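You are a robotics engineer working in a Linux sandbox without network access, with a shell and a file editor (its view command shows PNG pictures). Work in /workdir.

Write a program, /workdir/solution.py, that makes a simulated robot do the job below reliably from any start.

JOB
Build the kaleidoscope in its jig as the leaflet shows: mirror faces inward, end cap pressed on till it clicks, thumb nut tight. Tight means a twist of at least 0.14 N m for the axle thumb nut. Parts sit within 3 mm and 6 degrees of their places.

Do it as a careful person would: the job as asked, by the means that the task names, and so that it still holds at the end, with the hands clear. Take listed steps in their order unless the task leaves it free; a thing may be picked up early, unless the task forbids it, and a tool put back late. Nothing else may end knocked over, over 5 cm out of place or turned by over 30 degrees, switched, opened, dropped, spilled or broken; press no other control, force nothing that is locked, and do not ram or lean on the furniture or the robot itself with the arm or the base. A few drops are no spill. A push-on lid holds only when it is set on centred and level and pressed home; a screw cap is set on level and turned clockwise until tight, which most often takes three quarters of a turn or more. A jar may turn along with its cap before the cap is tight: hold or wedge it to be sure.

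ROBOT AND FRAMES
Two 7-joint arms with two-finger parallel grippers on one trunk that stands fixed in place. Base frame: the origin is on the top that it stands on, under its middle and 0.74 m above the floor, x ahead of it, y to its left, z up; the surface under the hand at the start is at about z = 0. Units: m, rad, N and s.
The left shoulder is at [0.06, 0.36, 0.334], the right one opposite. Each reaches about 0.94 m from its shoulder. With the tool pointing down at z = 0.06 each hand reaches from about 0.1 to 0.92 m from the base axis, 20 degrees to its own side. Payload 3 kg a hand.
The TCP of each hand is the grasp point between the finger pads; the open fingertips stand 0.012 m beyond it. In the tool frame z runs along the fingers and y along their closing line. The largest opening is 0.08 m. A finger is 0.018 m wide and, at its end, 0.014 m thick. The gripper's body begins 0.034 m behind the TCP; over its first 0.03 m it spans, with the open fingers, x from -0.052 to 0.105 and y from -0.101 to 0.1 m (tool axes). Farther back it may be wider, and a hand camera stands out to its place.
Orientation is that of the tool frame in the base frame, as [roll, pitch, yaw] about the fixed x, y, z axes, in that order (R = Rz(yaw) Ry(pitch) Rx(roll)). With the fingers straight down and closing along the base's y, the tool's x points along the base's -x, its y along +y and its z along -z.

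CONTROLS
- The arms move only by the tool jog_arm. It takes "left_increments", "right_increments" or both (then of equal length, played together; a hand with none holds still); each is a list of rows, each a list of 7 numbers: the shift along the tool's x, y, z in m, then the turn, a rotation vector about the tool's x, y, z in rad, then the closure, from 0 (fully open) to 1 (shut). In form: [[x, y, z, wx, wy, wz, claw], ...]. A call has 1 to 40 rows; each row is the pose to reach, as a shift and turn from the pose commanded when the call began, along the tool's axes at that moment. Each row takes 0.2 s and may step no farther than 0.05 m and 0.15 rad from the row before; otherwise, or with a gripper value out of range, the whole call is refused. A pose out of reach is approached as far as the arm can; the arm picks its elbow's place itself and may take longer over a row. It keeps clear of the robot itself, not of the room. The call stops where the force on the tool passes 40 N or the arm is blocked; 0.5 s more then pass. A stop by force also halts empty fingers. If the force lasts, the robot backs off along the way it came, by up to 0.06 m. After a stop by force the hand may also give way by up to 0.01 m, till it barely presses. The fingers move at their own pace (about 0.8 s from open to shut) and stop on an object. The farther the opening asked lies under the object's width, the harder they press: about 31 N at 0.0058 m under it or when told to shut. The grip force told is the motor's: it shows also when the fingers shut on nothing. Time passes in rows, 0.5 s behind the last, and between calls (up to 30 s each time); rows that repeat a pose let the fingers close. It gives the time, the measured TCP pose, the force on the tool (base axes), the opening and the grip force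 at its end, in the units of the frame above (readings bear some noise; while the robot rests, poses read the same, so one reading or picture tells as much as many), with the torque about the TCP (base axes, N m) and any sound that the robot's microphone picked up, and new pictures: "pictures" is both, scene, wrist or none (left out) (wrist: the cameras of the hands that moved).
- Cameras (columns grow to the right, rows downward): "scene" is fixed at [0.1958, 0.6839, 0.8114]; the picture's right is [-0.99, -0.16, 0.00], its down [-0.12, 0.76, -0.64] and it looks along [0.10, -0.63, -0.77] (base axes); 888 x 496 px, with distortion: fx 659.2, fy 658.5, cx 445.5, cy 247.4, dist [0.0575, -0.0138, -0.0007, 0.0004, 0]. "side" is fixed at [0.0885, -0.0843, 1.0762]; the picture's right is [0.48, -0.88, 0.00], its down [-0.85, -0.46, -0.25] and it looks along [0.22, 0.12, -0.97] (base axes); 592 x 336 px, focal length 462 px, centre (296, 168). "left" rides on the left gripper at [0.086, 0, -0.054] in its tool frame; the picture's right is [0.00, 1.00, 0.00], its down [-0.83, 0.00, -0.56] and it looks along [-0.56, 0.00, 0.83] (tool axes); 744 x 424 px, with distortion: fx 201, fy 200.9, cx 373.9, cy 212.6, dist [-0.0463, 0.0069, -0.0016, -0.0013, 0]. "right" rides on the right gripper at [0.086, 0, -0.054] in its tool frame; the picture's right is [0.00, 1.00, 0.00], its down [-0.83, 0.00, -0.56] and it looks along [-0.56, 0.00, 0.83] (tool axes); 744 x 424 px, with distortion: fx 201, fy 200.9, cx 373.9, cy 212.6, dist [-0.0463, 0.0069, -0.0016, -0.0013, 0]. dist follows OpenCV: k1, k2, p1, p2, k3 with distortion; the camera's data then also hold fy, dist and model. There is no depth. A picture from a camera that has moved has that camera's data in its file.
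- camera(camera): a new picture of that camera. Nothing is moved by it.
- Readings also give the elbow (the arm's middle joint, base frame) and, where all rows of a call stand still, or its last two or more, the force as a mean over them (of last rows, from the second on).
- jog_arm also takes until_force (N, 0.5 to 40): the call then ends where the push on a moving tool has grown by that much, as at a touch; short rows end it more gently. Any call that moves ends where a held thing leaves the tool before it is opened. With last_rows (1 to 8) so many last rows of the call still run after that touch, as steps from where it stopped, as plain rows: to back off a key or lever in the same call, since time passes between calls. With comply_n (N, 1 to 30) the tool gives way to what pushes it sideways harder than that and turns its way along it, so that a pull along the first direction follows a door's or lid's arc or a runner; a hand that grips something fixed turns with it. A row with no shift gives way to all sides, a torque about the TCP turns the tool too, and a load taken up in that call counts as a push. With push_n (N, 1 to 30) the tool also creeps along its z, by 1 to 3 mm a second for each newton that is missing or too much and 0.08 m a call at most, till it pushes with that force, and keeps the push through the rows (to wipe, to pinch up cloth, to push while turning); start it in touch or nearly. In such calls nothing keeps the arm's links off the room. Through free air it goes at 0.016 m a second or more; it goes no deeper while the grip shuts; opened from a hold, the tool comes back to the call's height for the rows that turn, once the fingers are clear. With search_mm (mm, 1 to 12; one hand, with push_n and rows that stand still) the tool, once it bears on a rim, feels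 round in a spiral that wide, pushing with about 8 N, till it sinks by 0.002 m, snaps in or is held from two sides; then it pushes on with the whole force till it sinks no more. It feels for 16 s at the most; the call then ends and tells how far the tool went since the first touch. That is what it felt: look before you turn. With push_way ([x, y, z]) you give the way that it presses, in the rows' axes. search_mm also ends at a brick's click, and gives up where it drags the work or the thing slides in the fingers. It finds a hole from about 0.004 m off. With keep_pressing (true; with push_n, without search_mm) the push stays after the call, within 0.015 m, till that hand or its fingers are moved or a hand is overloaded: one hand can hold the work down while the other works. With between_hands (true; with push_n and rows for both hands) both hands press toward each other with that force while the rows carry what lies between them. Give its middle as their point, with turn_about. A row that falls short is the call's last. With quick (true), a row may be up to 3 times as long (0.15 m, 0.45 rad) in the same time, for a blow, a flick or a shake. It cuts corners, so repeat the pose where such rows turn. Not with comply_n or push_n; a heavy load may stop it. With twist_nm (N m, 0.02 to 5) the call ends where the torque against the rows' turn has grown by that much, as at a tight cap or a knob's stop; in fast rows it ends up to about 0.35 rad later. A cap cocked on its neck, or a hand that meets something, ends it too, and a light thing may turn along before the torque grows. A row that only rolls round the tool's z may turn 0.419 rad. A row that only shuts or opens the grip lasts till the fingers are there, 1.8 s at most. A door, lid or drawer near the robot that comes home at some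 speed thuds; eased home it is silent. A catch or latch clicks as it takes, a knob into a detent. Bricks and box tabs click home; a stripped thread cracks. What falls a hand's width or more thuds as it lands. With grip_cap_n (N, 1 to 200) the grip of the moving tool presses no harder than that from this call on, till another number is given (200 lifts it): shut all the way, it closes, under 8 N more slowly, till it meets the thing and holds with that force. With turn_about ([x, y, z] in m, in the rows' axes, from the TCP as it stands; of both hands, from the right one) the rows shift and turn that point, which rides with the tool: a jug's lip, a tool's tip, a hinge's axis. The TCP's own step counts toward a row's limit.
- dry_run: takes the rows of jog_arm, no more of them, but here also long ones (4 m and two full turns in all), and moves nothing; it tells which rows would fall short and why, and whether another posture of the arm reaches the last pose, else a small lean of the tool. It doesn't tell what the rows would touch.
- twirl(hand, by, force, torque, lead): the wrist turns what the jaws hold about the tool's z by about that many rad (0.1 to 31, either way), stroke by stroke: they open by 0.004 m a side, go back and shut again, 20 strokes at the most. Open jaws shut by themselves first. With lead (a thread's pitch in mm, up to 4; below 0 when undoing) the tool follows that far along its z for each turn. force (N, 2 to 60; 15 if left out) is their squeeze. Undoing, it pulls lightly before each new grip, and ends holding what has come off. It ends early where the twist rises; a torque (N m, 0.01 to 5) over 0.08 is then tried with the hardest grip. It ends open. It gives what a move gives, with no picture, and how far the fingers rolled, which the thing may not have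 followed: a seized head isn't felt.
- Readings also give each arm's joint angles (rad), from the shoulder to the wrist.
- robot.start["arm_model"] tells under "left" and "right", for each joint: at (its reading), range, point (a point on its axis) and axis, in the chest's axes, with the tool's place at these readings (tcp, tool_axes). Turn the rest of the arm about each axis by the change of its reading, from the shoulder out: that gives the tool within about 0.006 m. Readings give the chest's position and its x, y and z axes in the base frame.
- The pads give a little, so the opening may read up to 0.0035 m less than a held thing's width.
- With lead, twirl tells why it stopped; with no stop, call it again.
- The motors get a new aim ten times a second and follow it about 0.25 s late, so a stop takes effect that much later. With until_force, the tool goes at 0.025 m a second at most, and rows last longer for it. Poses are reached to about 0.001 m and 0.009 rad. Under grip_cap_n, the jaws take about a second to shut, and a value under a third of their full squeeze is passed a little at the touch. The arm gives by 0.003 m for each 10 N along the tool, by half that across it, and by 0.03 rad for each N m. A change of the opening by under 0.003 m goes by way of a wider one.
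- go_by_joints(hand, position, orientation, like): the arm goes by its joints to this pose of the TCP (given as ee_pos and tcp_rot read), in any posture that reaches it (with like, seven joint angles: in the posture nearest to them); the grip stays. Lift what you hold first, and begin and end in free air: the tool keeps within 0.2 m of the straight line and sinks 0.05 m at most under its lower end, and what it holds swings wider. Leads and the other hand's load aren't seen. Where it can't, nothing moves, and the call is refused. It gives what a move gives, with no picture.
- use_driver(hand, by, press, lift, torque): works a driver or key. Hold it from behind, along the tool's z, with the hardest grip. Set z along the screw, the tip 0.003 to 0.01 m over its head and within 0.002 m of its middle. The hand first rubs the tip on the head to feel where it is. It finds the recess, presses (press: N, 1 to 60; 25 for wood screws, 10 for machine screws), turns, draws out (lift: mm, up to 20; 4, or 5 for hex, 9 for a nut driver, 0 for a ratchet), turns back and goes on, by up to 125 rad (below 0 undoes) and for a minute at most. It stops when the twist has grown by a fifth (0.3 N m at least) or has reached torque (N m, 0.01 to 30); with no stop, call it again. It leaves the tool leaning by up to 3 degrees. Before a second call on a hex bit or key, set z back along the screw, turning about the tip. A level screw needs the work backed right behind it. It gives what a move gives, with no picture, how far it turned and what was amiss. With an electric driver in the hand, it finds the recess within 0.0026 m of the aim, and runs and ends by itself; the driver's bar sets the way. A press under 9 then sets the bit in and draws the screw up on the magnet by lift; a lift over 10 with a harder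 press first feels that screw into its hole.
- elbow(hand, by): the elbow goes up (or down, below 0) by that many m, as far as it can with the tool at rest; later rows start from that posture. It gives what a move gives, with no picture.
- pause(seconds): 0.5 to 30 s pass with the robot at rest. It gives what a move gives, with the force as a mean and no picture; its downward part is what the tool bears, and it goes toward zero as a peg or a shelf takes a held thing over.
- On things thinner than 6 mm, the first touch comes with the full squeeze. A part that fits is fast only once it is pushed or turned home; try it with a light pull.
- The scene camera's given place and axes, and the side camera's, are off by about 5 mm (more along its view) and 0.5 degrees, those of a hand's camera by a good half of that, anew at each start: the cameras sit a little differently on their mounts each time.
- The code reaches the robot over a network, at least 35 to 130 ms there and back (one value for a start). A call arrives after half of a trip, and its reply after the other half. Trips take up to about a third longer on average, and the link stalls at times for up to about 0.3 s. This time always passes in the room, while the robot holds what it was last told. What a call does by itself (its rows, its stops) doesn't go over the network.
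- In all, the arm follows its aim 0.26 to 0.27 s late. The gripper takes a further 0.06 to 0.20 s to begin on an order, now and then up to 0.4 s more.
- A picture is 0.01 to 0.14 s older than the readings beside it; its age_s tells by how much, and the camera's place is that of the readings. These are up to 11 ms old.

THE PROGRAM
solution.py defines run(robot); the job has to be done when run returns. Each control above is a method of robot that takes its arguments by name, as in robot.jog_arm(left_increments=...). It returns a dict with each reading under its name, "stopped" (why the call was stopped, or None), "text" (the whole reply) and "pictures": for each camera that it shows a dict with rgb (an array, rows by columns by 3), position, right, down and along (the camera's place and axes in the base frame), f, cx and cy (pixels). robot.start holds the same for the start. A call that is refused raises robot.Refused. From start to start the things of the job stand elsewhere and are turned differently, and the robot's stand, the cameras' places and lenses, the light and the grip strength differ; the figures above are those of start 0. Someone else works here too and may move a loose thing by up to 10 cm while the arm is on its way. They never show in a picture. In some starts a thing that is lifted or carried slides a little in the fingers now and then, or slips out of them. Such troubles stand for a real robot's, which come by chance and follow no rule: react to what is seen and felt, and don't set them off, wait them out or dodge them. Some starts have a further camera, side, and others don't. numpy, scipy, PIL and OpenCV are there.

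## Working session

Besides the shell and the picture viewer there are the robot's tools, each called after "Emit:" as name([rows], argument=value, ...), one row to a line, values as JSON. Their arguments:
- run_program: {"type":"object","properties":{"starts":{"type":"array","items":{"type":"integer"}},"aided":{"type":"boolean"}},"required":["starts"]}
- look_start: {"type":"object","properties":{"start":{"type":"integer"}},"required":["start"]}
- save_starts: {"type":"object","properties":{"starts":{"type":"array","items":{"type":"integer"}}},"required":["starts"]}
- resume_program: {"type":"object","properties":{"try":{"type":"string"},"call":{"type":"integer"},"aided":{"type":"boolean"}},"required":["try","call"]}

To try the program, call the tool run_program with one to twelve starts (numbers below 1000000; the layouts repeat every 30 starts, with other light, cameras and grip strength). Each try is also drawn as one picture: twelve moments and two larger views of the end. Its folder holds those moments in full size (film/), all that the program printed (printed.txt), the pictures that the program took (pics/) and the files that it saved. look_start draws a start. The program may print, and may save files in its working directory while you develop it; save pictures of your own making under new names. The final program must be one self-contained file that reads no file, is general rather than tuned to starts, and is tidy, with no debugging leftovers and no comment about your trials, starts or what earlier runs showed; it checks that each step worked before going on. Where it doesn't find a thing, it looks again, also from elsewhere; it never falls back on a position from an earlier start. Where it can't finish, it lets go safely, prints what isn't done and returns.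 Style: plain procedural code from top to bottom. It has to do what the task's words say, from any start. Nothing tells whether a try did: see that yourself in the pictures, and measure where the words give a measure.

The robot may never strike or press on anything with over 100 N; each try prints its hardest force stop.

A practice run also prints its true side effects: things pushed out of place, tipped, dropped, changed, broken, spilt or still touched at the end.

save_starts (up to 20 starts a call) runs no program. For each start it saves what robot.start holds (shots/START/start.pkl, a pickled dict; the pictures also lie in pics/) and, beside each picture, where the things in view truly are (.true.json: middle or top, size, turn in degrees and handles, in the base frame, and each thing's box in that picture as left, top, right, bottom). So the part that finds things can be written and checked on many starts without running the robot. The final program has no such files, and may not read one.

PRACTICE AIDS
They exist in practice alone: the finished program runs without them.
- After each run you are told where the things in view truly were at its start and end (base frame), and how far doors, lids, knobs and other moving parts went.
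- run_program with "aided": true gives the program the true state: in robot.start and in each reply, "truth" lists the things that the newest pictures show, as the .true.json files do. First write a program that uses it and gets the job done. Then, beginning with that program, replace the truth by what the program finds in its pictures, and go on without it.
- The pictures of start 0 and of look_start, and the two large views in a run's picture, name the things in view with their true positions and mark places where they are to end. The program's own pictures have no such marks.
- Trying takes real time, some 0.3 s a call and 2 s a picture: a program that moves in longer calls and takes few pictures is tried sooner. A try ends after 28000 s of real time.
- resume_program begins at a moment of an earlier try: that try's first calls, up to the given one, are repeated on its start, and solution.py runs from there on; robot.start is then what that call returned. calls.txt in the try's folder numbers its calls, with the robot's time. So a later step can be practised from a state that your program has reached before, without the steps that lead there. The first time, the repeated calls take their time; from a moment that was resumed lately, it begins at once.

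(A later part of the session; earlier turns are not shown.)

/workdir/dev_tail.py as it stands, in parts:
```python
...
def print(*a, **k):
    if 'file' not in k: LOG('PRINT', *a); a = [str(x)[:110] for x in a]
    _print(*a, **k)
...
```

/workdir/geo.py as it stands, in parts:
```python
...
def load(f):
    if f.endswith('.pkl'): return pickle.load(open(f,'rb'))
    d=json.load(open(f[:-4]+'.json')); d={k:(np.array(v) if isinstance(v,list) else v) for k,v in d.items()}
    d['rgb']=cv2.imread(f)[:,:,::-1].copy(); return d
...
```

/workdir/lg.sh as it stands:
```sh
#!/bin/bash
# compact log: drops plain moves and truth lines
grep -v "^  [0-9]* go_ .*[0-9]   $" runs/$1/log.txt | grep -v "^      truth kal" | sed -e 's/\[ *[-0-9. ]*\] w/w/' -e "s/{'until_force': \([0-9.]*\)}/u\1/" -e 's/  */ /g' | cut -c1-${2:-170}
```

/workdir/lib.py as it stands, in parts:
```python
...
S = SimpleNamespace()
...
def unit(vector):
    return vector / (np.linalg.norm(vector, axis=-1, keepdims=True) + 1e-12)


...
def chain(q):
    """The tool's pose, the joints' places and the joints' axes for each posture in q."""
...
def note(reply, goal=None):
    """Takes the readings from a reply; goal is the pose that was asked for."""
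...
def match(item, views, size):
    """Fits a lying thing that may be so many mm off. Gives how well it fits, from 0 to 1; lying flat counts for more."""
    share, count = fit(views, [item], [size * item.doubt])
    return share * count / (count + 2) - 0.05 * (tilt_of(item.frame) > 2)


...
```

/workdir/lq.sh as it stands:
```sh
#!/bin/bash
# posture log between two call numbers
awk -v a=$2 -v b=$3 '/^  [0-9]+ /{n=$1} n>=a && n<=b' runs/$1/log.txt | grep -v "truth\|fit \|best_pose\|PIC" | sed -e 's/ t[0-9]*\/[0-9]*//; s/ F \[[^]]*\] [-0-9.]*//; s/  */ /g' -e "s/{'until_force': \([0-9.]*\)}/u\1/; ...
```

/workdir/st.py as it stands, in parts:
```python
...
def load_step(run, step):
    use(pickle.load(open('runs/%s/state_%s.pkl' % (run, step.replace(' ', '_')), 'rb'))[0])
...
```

```bash
cd /workdir && cat > t1.py <<'E'
from st import *
import re,glob
rows=[]
for s in (1,2,3,4,5,6,7,10,11,12,13):
    load_step('032_start%d'%s,'cap' if s!=10 else 'mirror 3')
    q=None; seen=set()
    for l in open('runs/032_start%d/log.txt'%s):
        m=re.match(r'  (\d+) (go_|jog|twi) t\S+ \[.*?\] \[(.*?)\]',l)
        if m:
            q2=np.array(m[3].split(),float)
            if m[2]=='go_' and q is not None: rows.append((s,int(m[1]),0,q,q2))
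            q=q2
        m=re.match(r"  (\d+) REFUSED .*'like': \[(.*?)\]",l)
        if m:
            q2=np.array(m[2].split(','),float); key=tuple(np.r_[q,q2].round(1))
            if key not in seen: rows.append((s,int(m[1]),1,q,q2)); seen.add(key)
out=[]
for s,n,ref,a,b in rows:
    if np.abs(a-b).max()<0.2 and not ref: continue
    w=a+np.linspace(0,1,25)[:,None]*(b-a); p=chain(w)[0][:,:3,3]
    d=unit(p[-1]-p[0]); off=np.linalg.norm(np.cross(p-p[0],d),axis=1).max()
    out.append((s,n,ref,min(p[0,2],p[-1,2])-p[:,2].min(),off,p[:,2].min(),np.abs(a-b).max()))
out=np.array(out); np.set_printoptions(precision=3)
print(out[out[:,2]==1]); ok=out[out[:,2]==0]; print(len(ok)); print(ok[np.argsort(-ok[:,3])[:8]])
E
python t1.py
```

```text
[[  1.    175.      1.      0.025   0.053   0.061   0.921]
 [  1.    181.      1.      0.036   0.045   0.089   0.718]
 [  3.     70.      1.      0.007   0.047   0.32    0.736]
 [  3.     73.      1.      0.      0.051   0.326   0.684]
 [  3.     75.      1.      0.      0.053   0.373   0.73 ]
 [  3.    189.      1.      0.013   0.034   0.093   0.877]
 [  3.    190.      1.      0.006   0.031   0.07    0.876]
 [  5.    111.      1.      0.015   0.046   0.081   0.976]
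 [  5.    112.      1.      0.      0.001   0.157   0.466]
 [  7.     57.      1.      0.007   0.047   0.319   0.736]
 [  7.     60.      1.      0.      0.05    0.323   0.678]
 [  7.     62.      1.      0.      0.053   0.369   0.721]
 [  7.    226.      1.      0.001   0.036   0.085   0.797]
 [  7.    228.      1.      0.013   0.035   0.124   0.875]
 [  7.    229.      1.      0.008   0.048   0.129   0.872]
 [ 11.    250.      1.      0.004   0.035   0.086   0.964]
 [ 13.     54.      1.      0.007   0.047   0.323   0.731]
 [ 13.     58.      1.      0.      0.053   0.385   0.755]
 [ 13.    226.      1.      0.      0.023   0.065   1.05 ]
 [ 13.    294.      1.      0.002   0.07    0.084   1.133]
 [ 13.    295.      1.      0.001   0.089   0.085   1.135]
 [ 13.    296.      1.      0.001   0.104   0.085   1.134]
 [ 13.    297.      1.      0.002   0.083   0.084   1.156]
 [ 13.    299.      1.      0.      0.129   0.086   1.156]
 [ 13.    300.      1.      0.002   0.07    0.084   1.133]
 [ 13.    301.      1.      0.001   0.089   0.085   1.135]
 [ 13.    302.      1.      0.001   0.104   0.085   1.137]
 [ 13.    304.      1.      0.002   0.083   0.084   1.156]
 [ 13.    305.      1.      0.      0.129   0.086   1.156]
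 [ 13.    306.      1.      0.002   0.07    0.084   1.134]
 [ 13.    307.      1.      0.001   0.089   0.085   1.135]
 [ 13.    309.      1.      0.001   0.104   0.085   1.137]
 [ 13.    312.      1.      0.002   0.07    0.084   1.133]
 [ 13.    314.      1.      0.001   0.089   0.085   1.135]
 [ 13.    315.      1.      0.001   0.104   0.085   1.137]
 [ 13.    316.      1.      0.002   0.07    0.084   1.134]
 [ 13.    317.      1.      0.001   0.089   0.085   1.135]
 [ 13.    319.      1.      0.      0.067   0.086   1.027]
 [ 13.    320.      1.      0.001   0.104   0.085   1.137]
 [ 13.    321.      1.      0.002   0.07    0.084   1.133]
 [ 13.    322.      1.      0.001   0.089   0.085   1.135]
 [ 13.    324.      1.      0.      0.085   0.086   1.038]
 [ 13.    325.      1.      0.001   0.104   0.085   1.137]
 [ 13.    326.      1.      0.002   0.083   0.084   1.156]
 [ 13.    327.      1.      0.      0.129   0.086   1.156]]
429
[[ 11.     73.      0.      0.03    0.032   0.163   0.74 ]
 [  4.     76.      0.      0.026   0.035   0.158   0.73 ]
 [  2.    163.      0.      0.025   0.011   0.224   0.81 ]
 [  3.     57.      0.      0.021   0.062   0.179   0.87 ]
 [ 13.     41.      0.      0.021   0.061   0.18    0.85 ]
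 [  2.    147.      0.      0.021   0.015   0.219   0.81 ]
 [  7.     44.      0.      0.019   0.058   0.182   0.8  ]
 [ 12.    167.      0.      0.018   0.028   0.233   0.98 ]]
```

```bash
cd /workdir && ./lq.sh 032_start3 64 82; sed -n 68,72p runs/032_start3/calls.txt; cat lib.py > solution.py; cat >> solution.py <<'E'

def run(robot):
    import pickle
    np.set_printoptions(precision=2, suppress=True, linewidth=220)
    st,_=pickle.load(open('/workdir/runs/032_start3/state_cap.pkl','rb')); vars(S).update(st); S.robot=robot; S.held=None
    note(robot.start); a=S.q.copy(); b=np.array([-0.214,-0.096,1.024,2.092,0.086,1.44,-1.329]); print(a)
    def go(q,like=True):
        g=chain(q[None])[0][0]
        try:
            note(robot.go_by_joints(hand='right',position=g[:3,3].tolist(),orientation=Rotation.from_matrix(g[:3,:3]).as_euler('xyz').tolist(),**({'like':q.tolist()} if like else {})))
            print('ok',q,S.q,S.reply['text'][:150].split('\n')[0]); return True
        except robot.Refused as e: print('no',q,str(e)); return False
    go(b)
    for s in (.25,.5,.75,1,1.25,1.5): go(a+s*(b-a))
    go(a)
    go(b,False)
E
```

```text
 64 jog [346.8 64.5 139.3] [-0.28 0.81 1.22 2.16 -0.58 1. -1.87] w31.2 
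 65 jog [348.8 64.2 198.3] [-0.37 0.74 1.36 2.14 -0.49 1.1 -1.89] w31.2 u10 
> carry_to_seat mirror 2 0.125
 66 go_ [348.2 64.2 247.8] [-0.44 0.7 1.48 2.11 -0.43 1.2 -1.9 ] w31.2 
 67 go_ [348.3 64.5 297.3] [-0.5 0.67 1.58 2.05 -0.38 1.3 -1.9 ] w31.2 
 68 go_ [348.2 64.4 357.6] [-0.55 0.65 1.68 1.96 -0.33 1.42 -1.9 ] w31.2 
 69 go_ [348.1 64.1 438.3] [-0.55 0.61 1.76 1.79 -0.27 1.6 -1.89] w31.2 
 70 REFUSED  [0.367, -0.016, 0.328], 'like': [-0.214, -0.096, 1.024, 2.092, 0.086, 1.44, -1.329], } from [-0.55 0.61 1.76 1.79 -0.27 1.6 -1.89] it fou
 71 go_ [348. 63.7 488.9] [-0.52 0.59 1.77 1.65 -0.24 1.72 -1.88] w31.2 
 72 go_ [348.6 63.9 538.5] [-0.43 0.56 1.74 1.48 -0.22 1.85 -1.87] w31.2 
 73 REFUSED  [0.319, 0.031, 0.326], 'like': [-0.134, -0.116, 1.056, 2.106, 0.174, 1.389, -1.37], } from [-0.43 0.56 1.74 1.48 -0.22 1.85 -1.87] it fou
 74 go_ [347.7 63.8 587.7] [-0.29 0.53 1.66 1.27 -0.21 1.99 -1.86] w31.2 
 75 REFUSED  [0.31, 0.056, 0.373], 'like': [-0.064, -0.128, 1.016, 2.0, 0.181, 1.46, -1.363], } from [-0.29 0.53 1.66 1.27 -0.21 1.99 -1.86] it found 
 76 go_ [347.5 63.8 637.6] [-0.03 0.55 1.51 0.96 -0.24 2.17 -1.83] w31.2 
 77 go_ [291.3 87.1 437.7] [ 0.12 -0.12 0.89 1.85 0.15 1.55 -1.34] w31.2 
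 78 go_ [ 365.8 -140. 363.7] [ 0.17 -0.79 0.37 2.73 0.56 0.93 -0.87] w31.2 
 79 go_ [ 365.5 -139.9 313.7] [ 0.2 -0.72 0.4 2.82 0.62 0.78 -0.91] w31.2 
 80 go_ [ 365.6 -139.8 263.6] [ 0.24 -0.6 0.42 2.88 0.7 0.6 -0.97] w31.2 
> line_up 0.111
 82 jog [ 364. -140.5 249.7] [ 0.28 -0.56 0.39 2.91 0.75 0.54 -1.05] w31.2 u3 
68 101.0 s go_by_joints
69 102.1 s go_by_joints
70 103.5 s go_by_joints
71 104.6 s go_by_joints
72 106.2 s go_by_joints
```

Emit:
resume_program(try="032_start3", call=69)

```text
start 3: the program ran to its end; ended at 111 s after 9 calls; force stops 0; side effects: ks mirror1 is still touched; picture: runs/033_start3/film.png
truly, at the start (base frame, m): mirror strip middle [0.349, 0.0, 0.077], turned -90.0 degrees; mirror strip middle [0.349, 0.065, 0.077], turned -90.0 degrees; mirror strip middle [0.349, 0.13, 0.077], turned -90.0 degrees; red colour wheel middle [0.29, -0.325, 0.019], turned 88.0 degrees; green colour wheel middle [0.258, -0.043, 0.019], turned -96.0 degrees; black spacer middle [0.191, -0.334, 0.005], turned 74.0 degrees; brass end cap middle [0.507, -0.166, 0.024], turned 43.0 degrees; axle thumb nut middle [0.484, -0.252, 0.019], turned 160.0 degrees; kaleidoscope leaflet middle [0.673, -0.111, 0.133], turned -87.0 degrees; kaleidoscope barrel middle [0.367, -0.13, 0.106], turned -90.0 degrees; kaleidoscope work board middle [0.37, -0.13, 0.021], turned -90.0 degrees
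truly, at the end (base frame, m): mirror strip middle [0.382, -0.131, 0.076], turned -90.0 degrees; mirror strip middle [0.364, -0.049, 0.275], turned -153.0 degrees; mirror strip middle [0.349, 0.13, 0.077], turned -90.0 degrees; red colour wheel middle [0.29, -0.325, 0.019], turned 88.0 degrees; green colour wheel middle [0.258, -0.043, 0.019], turned -96.0 degrees; black spacer middle [0.191, -0.334, 0.005], turned 74.0 degrees; brass end cap middle [0.507, -0.166, 0.024], turned 43.0 degrees; axle thumb nut middle [0.484, -0.252, 0.019], turned 160.0 degrees; kaleidoscope barrel middle [0.367, -0.131, 0.106], turned -90.0 degrees; kaleidoscope work board middle [0.37, -0.13, 0.021], turned -90.0 degrees; label middle [0.299, 0.6, 0.075], turned -90.0 degrees; kaleidoscope leaflet middle [0.673, -0.111, 0.133], turned -87.0 degrees; label feeder middle [0.336, 0.6, 0.038], turned -90.0 degrees
[-0.55  0.61  1.76  1.79 -0.27  1.6  -1.89]
no [-0.21 -0.1   1.02  2.09  0.09  1.44 -1.33] it found no way there; nothing moved
ok [-0.47  0.44  1.58  1.86 -0.18  1.56 -1.75] [-0.46  0.44  1.57  1.86 -0.19  1.57 -1.75] t: 103.3
ok [-0.38  0.26  1.39  1.94 -0.09  1.52 -1.61] [-0.37  0.25  1.38  1.94 -0.08  1.52 -1.61] t: 104.4
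ok [-0.3   0.08  1.21  2.02 -0.    1.48 -1.47] [-0.27  0.07  1.18  2.02  0.    1.48 -1.48] t: 105.5
ok [-0.21 -0.1   1.02  2.09  0.09  1.44 -1.33] [-0.25 -0.1   1.06  2.09  0.09  1.44 -1.33] t: 106.6
ok [-0.13 -0.27  0.84  2.17  0.18  1.4  -1.19] [-0.09 -0.27  0.81  2.17  0.16  1.4  -1.19] t: 107.8
ok [-0.04 -0.45  0.66  2.24  0.26  1.36 -1.05] [-0.04 -0.45  0.65  2.24  0.26  1.36 -1.05] t: 109.0
no [-0.55  0.61  1.76  1.79 -0.27  1.6  -1.89] it found no way there; nothing moved
ok [-0.21 -0.1   1.02  2.09  0.09  1.44 -1.33] [ 0.26 -0.06  0.56  2.09  0.04  1.44 -1.29] t: 110.5
```

```bash
cd /workdir && for s in 5 4 12 9; do echo == $s; grep -m5 "find " runs/032_start$s/log.txt;  grep -m3 "fit board" runs/032_start$s/log.txt | tail -1 | cut -c1-160; done; ./lg.sh 032_start4 | awk '/STEP room/,0' | head -24; ./lg.sh 032_start9 | awk '/STEP mirror 1/,0' | head -8;  ./lg.sh 032_start12 | awk '/STEP green/,0' | head -60
```

```text
== 5
    find red wheel True 0.90 1 (array([ 194.4 , -255.41,   12.  ]), 0)
    find green wheel True 0.92 1 (array([ 154.74, -136.2 ,   11.99]), 18)
    find cap True 0.60 8 (array([ 177.03, -256.97,    5.34]), 23)
    find nut True 0.98 1 (array([ 447.66, -378.88,   12.  ]), 0)
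    find spacer True 0.97 1 (array([ 230.84, -476.26,   12.  ]), 0)
    fit board 0.90 2965 moved [0.1  0.01 0.   0.   0.   0.02] at [ 320.4  -130.05    0.  ] mount [-3.07  0.93 -2.81 -0.06 -0.21  0.37]
== 4
    find red wheel True 0.88 1 (array([ 281.43, -135.06,   12.  ]), 0)
    find green wheel True 0.77 8 (array([ 489.46, -103.94,   12.  ]), 0)
    find cap True 0.96 1 (array([422.9 , 201.96,  12.  ]), 0)
    find nut True 0.98 3 (array([450.75, -16.43,  12.  ]), 0)
    find spacer True 0.97 1 (array([ 446.97, -317.21,   12.  ]), 0)
    fit board 0.94 3138 moved [ 0.16 -0.02  0.    0.    0.    0.01] at [369.57  20.09   0.  ] mount [ 1.64  1.82  1.96 -0.39  0.15  0.  ]
== 12
    find red wheel True 0.96 1 (array([465.46, -26.57,  12.  ]), 0)
    find green wheel True 0.81 1 (array([263.38,   0.98,  12.  ]), 0)
    find cap True 0.90 1 (array([403.14, 103.87,  12.  ]), 0)
    find nut True 0.95 1 (array([ 213.81, -153.67,   12.  ]), 0)
    find spacer True 0.97 1 (array([ 424.3 , -143.95,   12.  ]), 0)
    fit board 0.93 2999 moved [0.07 0.01 0.   0.   0.   0.01] at [369.34 -79.91   0.  ] mount [ 2.17  1.53 -8.57 -0.27  0.34 -0.01]
== 9
    find red wheel True 0.93 1 (array([ 192.98, -138.9 ,   10.12]), 14)
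    find green wheel True 0.75 8 (array([ 346.12, -359.52,   12.  ]), 0)
    find cap True 0.96 1 (array([ 471.34, -396.8 ,   12.  ]), 0)
    find nut True 0.94 1 (array([ 231.24, -397.04,   12.  ]), 0)
    find spacer True 0.83 1 (array([ 325.47, -461.96,    7.  ]), 90)
    fit board 0.89 3058 moved [ 0.03 -0.01  0.    0.    0.    0.01] at [370.69 -79.98   0.  ] mount [-2.04  1.94 -0.97 -0.11  0.27  0.16]
=== STEP room for the wheels after call 120
> pick nut
 121 jog t197/371 [369.6 20. 199.1] w36.7 F [-0.6, 0.8, 0.4] -0.04 
 128 PIC 26
 fit nut 0.57 57 moved [-0.76 0.85 0. 0. 0. 0. ] at [449.98 -15.58 12. ] 
 best_pose 0.57 tilt 0
 129 jog t209/388 [450.1 -14.9 54. ] w36.7 F [0.0, -0.8, 0.3] 0.0 u4 
 130 PIC 27
 fit nut 0.48 74 moved [ 0.36 -0.77 0. 0. 0. 0. ] at [450.34 -16.35 12. ] 
PRINT room for the wheels: the nut does not lie as it did
> recover
 131 jog t210/391 [450.1 -14.9 54.1] w36.7 F [0.0, -0.2, 1.0] 0.0 
 132 jog t212/393 [449.8 -15.2 84.3] w36.7 F [0.0, 0.1, -0.5] -0.01 u12 
> pick nut
 133 jog t217/399 [449.9 -15.1 84.4] w36.7 F [0.0, -0.5, 0.3] 0.01 
 139 PIC 28
 fit nut 0.49 58 moved [ 0.23 -0.49 0. 0. 0. 0. ] at [450.57 -16.83 12. ] 
 best_pose 0.48 tilt 0
PRINT room for the wheels: the nut does not lie as it did
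> recover
 140 jog t223/408 [450.6 -16.2 86.7] w36.7 F [-1.0, -0.4, 0.1] -0.01 
 141 jog t225/410 [450.6 -17.3 106.9] w36.7 F [0.2, -0.4, 0.5] 0.0 u12 
> pick nut
 142 jog t229/417 [450.6 -17.2 106.8] w36.7 F [0.0, -0.4, 1.0] -0.01 
=== STEP mirror 1 after call 14
> pick mirror 1
 15 jog t25/49 [367.7 -77.1 245.9] w44.1 F [1.2, 0.3, 0.1] 0.0 
 18 PIC 7
 fit mirror 1.00 57 moved [-1.86 0.2 0. -0. -1.26 -0.32] at [347.79 50.23 138.2 ] 
PRINT mirror 1: no dark mirror back is to be seen in the holder
> recover
 19 jog t31/59 [349.9 50.7 199. ] w44.1 F [-0.1, -0.1, -0.3] -0.01 
=== STEP green wheel after call 201
> pick green wheel
 202 jog t354/751 [391.8 -78. 223.8] w27.8 F [0.3, -0.3, 0.9] -0.01 
 206 PIC 38
 fit green wheel 0.55 137 moved [ 0.78 -3.03 0. 0. 0. 0. ] at [263.71 4.1 12. ] 
 best_pose 0.55 tilt 0
 207 jog t361/760 [263.8 4.5 57.5] w27.8 F [-0.7, 0.1, 0.0] -0.03 u4 
 208 PIC 39
 fit green wheel 0.70 146 moved [-1.02 0.69 0. 0. 0. 0. ] at [264.4 3.07 12. ] 
 209 jog t363/764 [263.8 3.6 31.2] w27.8 F [0.7, -0.3, -0.2] -0.01 u4 
 210 jog t365/769 [263.8 3.5 31.2] w14.8 F [-0.1, -0.9, 0.1] -0.02 
 211 jog t368/776 [264. 1.5 89.5] w14.8 F [-1.0, 0.1, 0.1] 0.01 u10 
> carry_to_seat green wheel 0.05050000000000002
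> line_up 0.029500000000000026
 217 PIC 40
 truth green colour wheel [0.391, -0.079, 0.232] -90.0 0 [0.225, 0.239]
 fit green wheel 0.88 139 moved [ 1.57 1.28 -1.09 -0.48 0.8 0. ] at [391.57 -78.37 224.2 ] 
 fit barrel 0.96 22 moved [-0.37 -0.79 0. 0. 0. -0.12] at [367.18 -80.15 0. ] 
 218 jog t379/799 [389.1 -79.6 224.7] w14.8 F [-0.4, 0.0, -0.1] 0.01 u3 
 220 jog t381/803 [388. -80.3 219.6] w14.8 F [0.4, 0.0, -0.4] 0.04 u3 STOP stopped in row 4 (right hand): touch
 221 jog t398/862 [389.2 -81.3 218.9] w14.4 F [-0.9, -0.8, 3.8] -0.04 {'push_n': 4, 'search_mm': 4} {'the right tool went since the first touch': [0.0004, 0.0001, -0.0007
 222 jog t399/866 [388.9 -81.3 219.2] w14.4 F [0.8, -1.4, 1.5] -0.02 u3 STOP stopped in row 2 (right hand): touch
 223 jog t416/928 [387.9 -81.8 218.4] w14.4 F [-0.7, -1.5, 3.2] -0.03 {'push_n': 4, 'search_mm': 4} {'the right tool went since the first touch': [-0.0002, -0.0005, -0.00
 224 jog t417/932 [388.3 -81.3 218.7] w14.4 F [-0.3, 0.7, 1.1] 0.02 u3 STOP stopped in row 2 (right hand): touch
 225 jog t434/994 [388.6 -81.9 217.9] w14.4 F [-0.2, -1.3, 2.8] 0.0 {'push_n': 4, 'search_mm': 4} {'the right tool went since the first touch': [0.0001, -0.0005, -0.0007]
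 226 jog t435/998 [389. -82. 218.] w14.4 F [-0.1, -0.2, 2.0] 0.01 u3 STOP stopped in row 2 (right hand): touch
 227 jog t453/1059 [389.9 -81.9 218.4] w14.4 F [0.9, -0.7, 3.1] -0.01 {'push_n': 4, 'search_mm': 4} {'the right tool went since the first touch': [0.0005, 0.0, 0.0003]} 
PRINT green wheel: the green wheel does not go down the axle
> recover
 228 jog t454/1062 [390.1 -82.2 218.3] w14.4 F [0.4, -1.9, 3.7] -0.03 
 229 jog t455/1067 [389.8 -81.6 236.8] w14.4 F [-1.1, -0.2, -0.7] 0.0 u12 
> carry_to_seat green wheel 0.05050000000000002
> line_up 0.029500000000000026
 231 PIC 41
 truth green colour wheel [0.39, -0.08, 0.234] -83.0 8 [0.219, 0.248]
 fit green wheel 0.65 142 moved [-2.02 0.28 0.86 -0.43 -3.76 -0. ] at [388.66 -78.87 226.29] 
 fit barrel 1.00 25 moved [-0.71 -0.74 0. 0. 0. -0.17] at [366.84 -80.1 0. ] 
 233 jog t459/1078 [392. -80.9 223.2] w14.4 F [-0.5, 0.1, -2.1] 0.03 u3 
 235 jog t462/1087 [393.3 -80.4 206.5] w14.4 F [-0.4, -0.6, -0.1] 0.04 u3 STOP stopped in row 8 (right hand): touch
 236 jog t471/1117 [392.4 -82.3 194.5] w14.4 F [-0.8, 1.4, 0.9] 0.02 {'push_n': 4, 'search_mm': 4} {'the right tool went since the first touch': [-0.001, -0.0019, -0.012]
 237 jog t472/1120 [392.5 -82.1 194.5] w14.4 F [-0.1, 0.3, 0.9] 0.02 u3 STOP stopped in row 2 (right hand): touch
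 238 jog t474/1125 [391.6 -82.4 194.8] w27.4 F [-0.2, -0.4, -0.2] 0.0 
 239 jog t476/1128 [392.9 -83.8 239.7] w27.4 F [-0.3, 0.0, 0.8] 0.0 u12 
> seen_in_seat green wheel
 240 PIC 42
 fit green wheel 0.72 145 moved [ 0.14 -1.41 0.6 0. 0. -0. ] at [390.7 -80.73 175.6 ] 
=== STEP nut after call 240
> pick nut
 241 jog t479/1132 [392.9 -83.8 239.6] w37.5 F [0.2, -0.2, 0.2] 0.01 
PRINT nut: the arm cannot get there
> recover
 242 jog t510/1200 [392.9 -83.8 239.6] w37.5 F [0.0, 0.0, 0.0] 0.03 
> pick nut
 243 jog t513/1203 [392.9 -83.8 239.6] w37.5 F [-0.1, -1.0, -0.3] -0.02 
PRINT nut: the arm cannot get there
> recover
 244 jog t544/1283 [392.9 -83.8 239.6] w37.5 F [0.4, 1.5, 0.0] 0.0 
> pick nut
 245 jog t547/1288 [392.9 -83.8 239.6] w37.5 F [0.0, 0.4, -0.3] -0.02 
PRINT nut: the arm cannot get there
```

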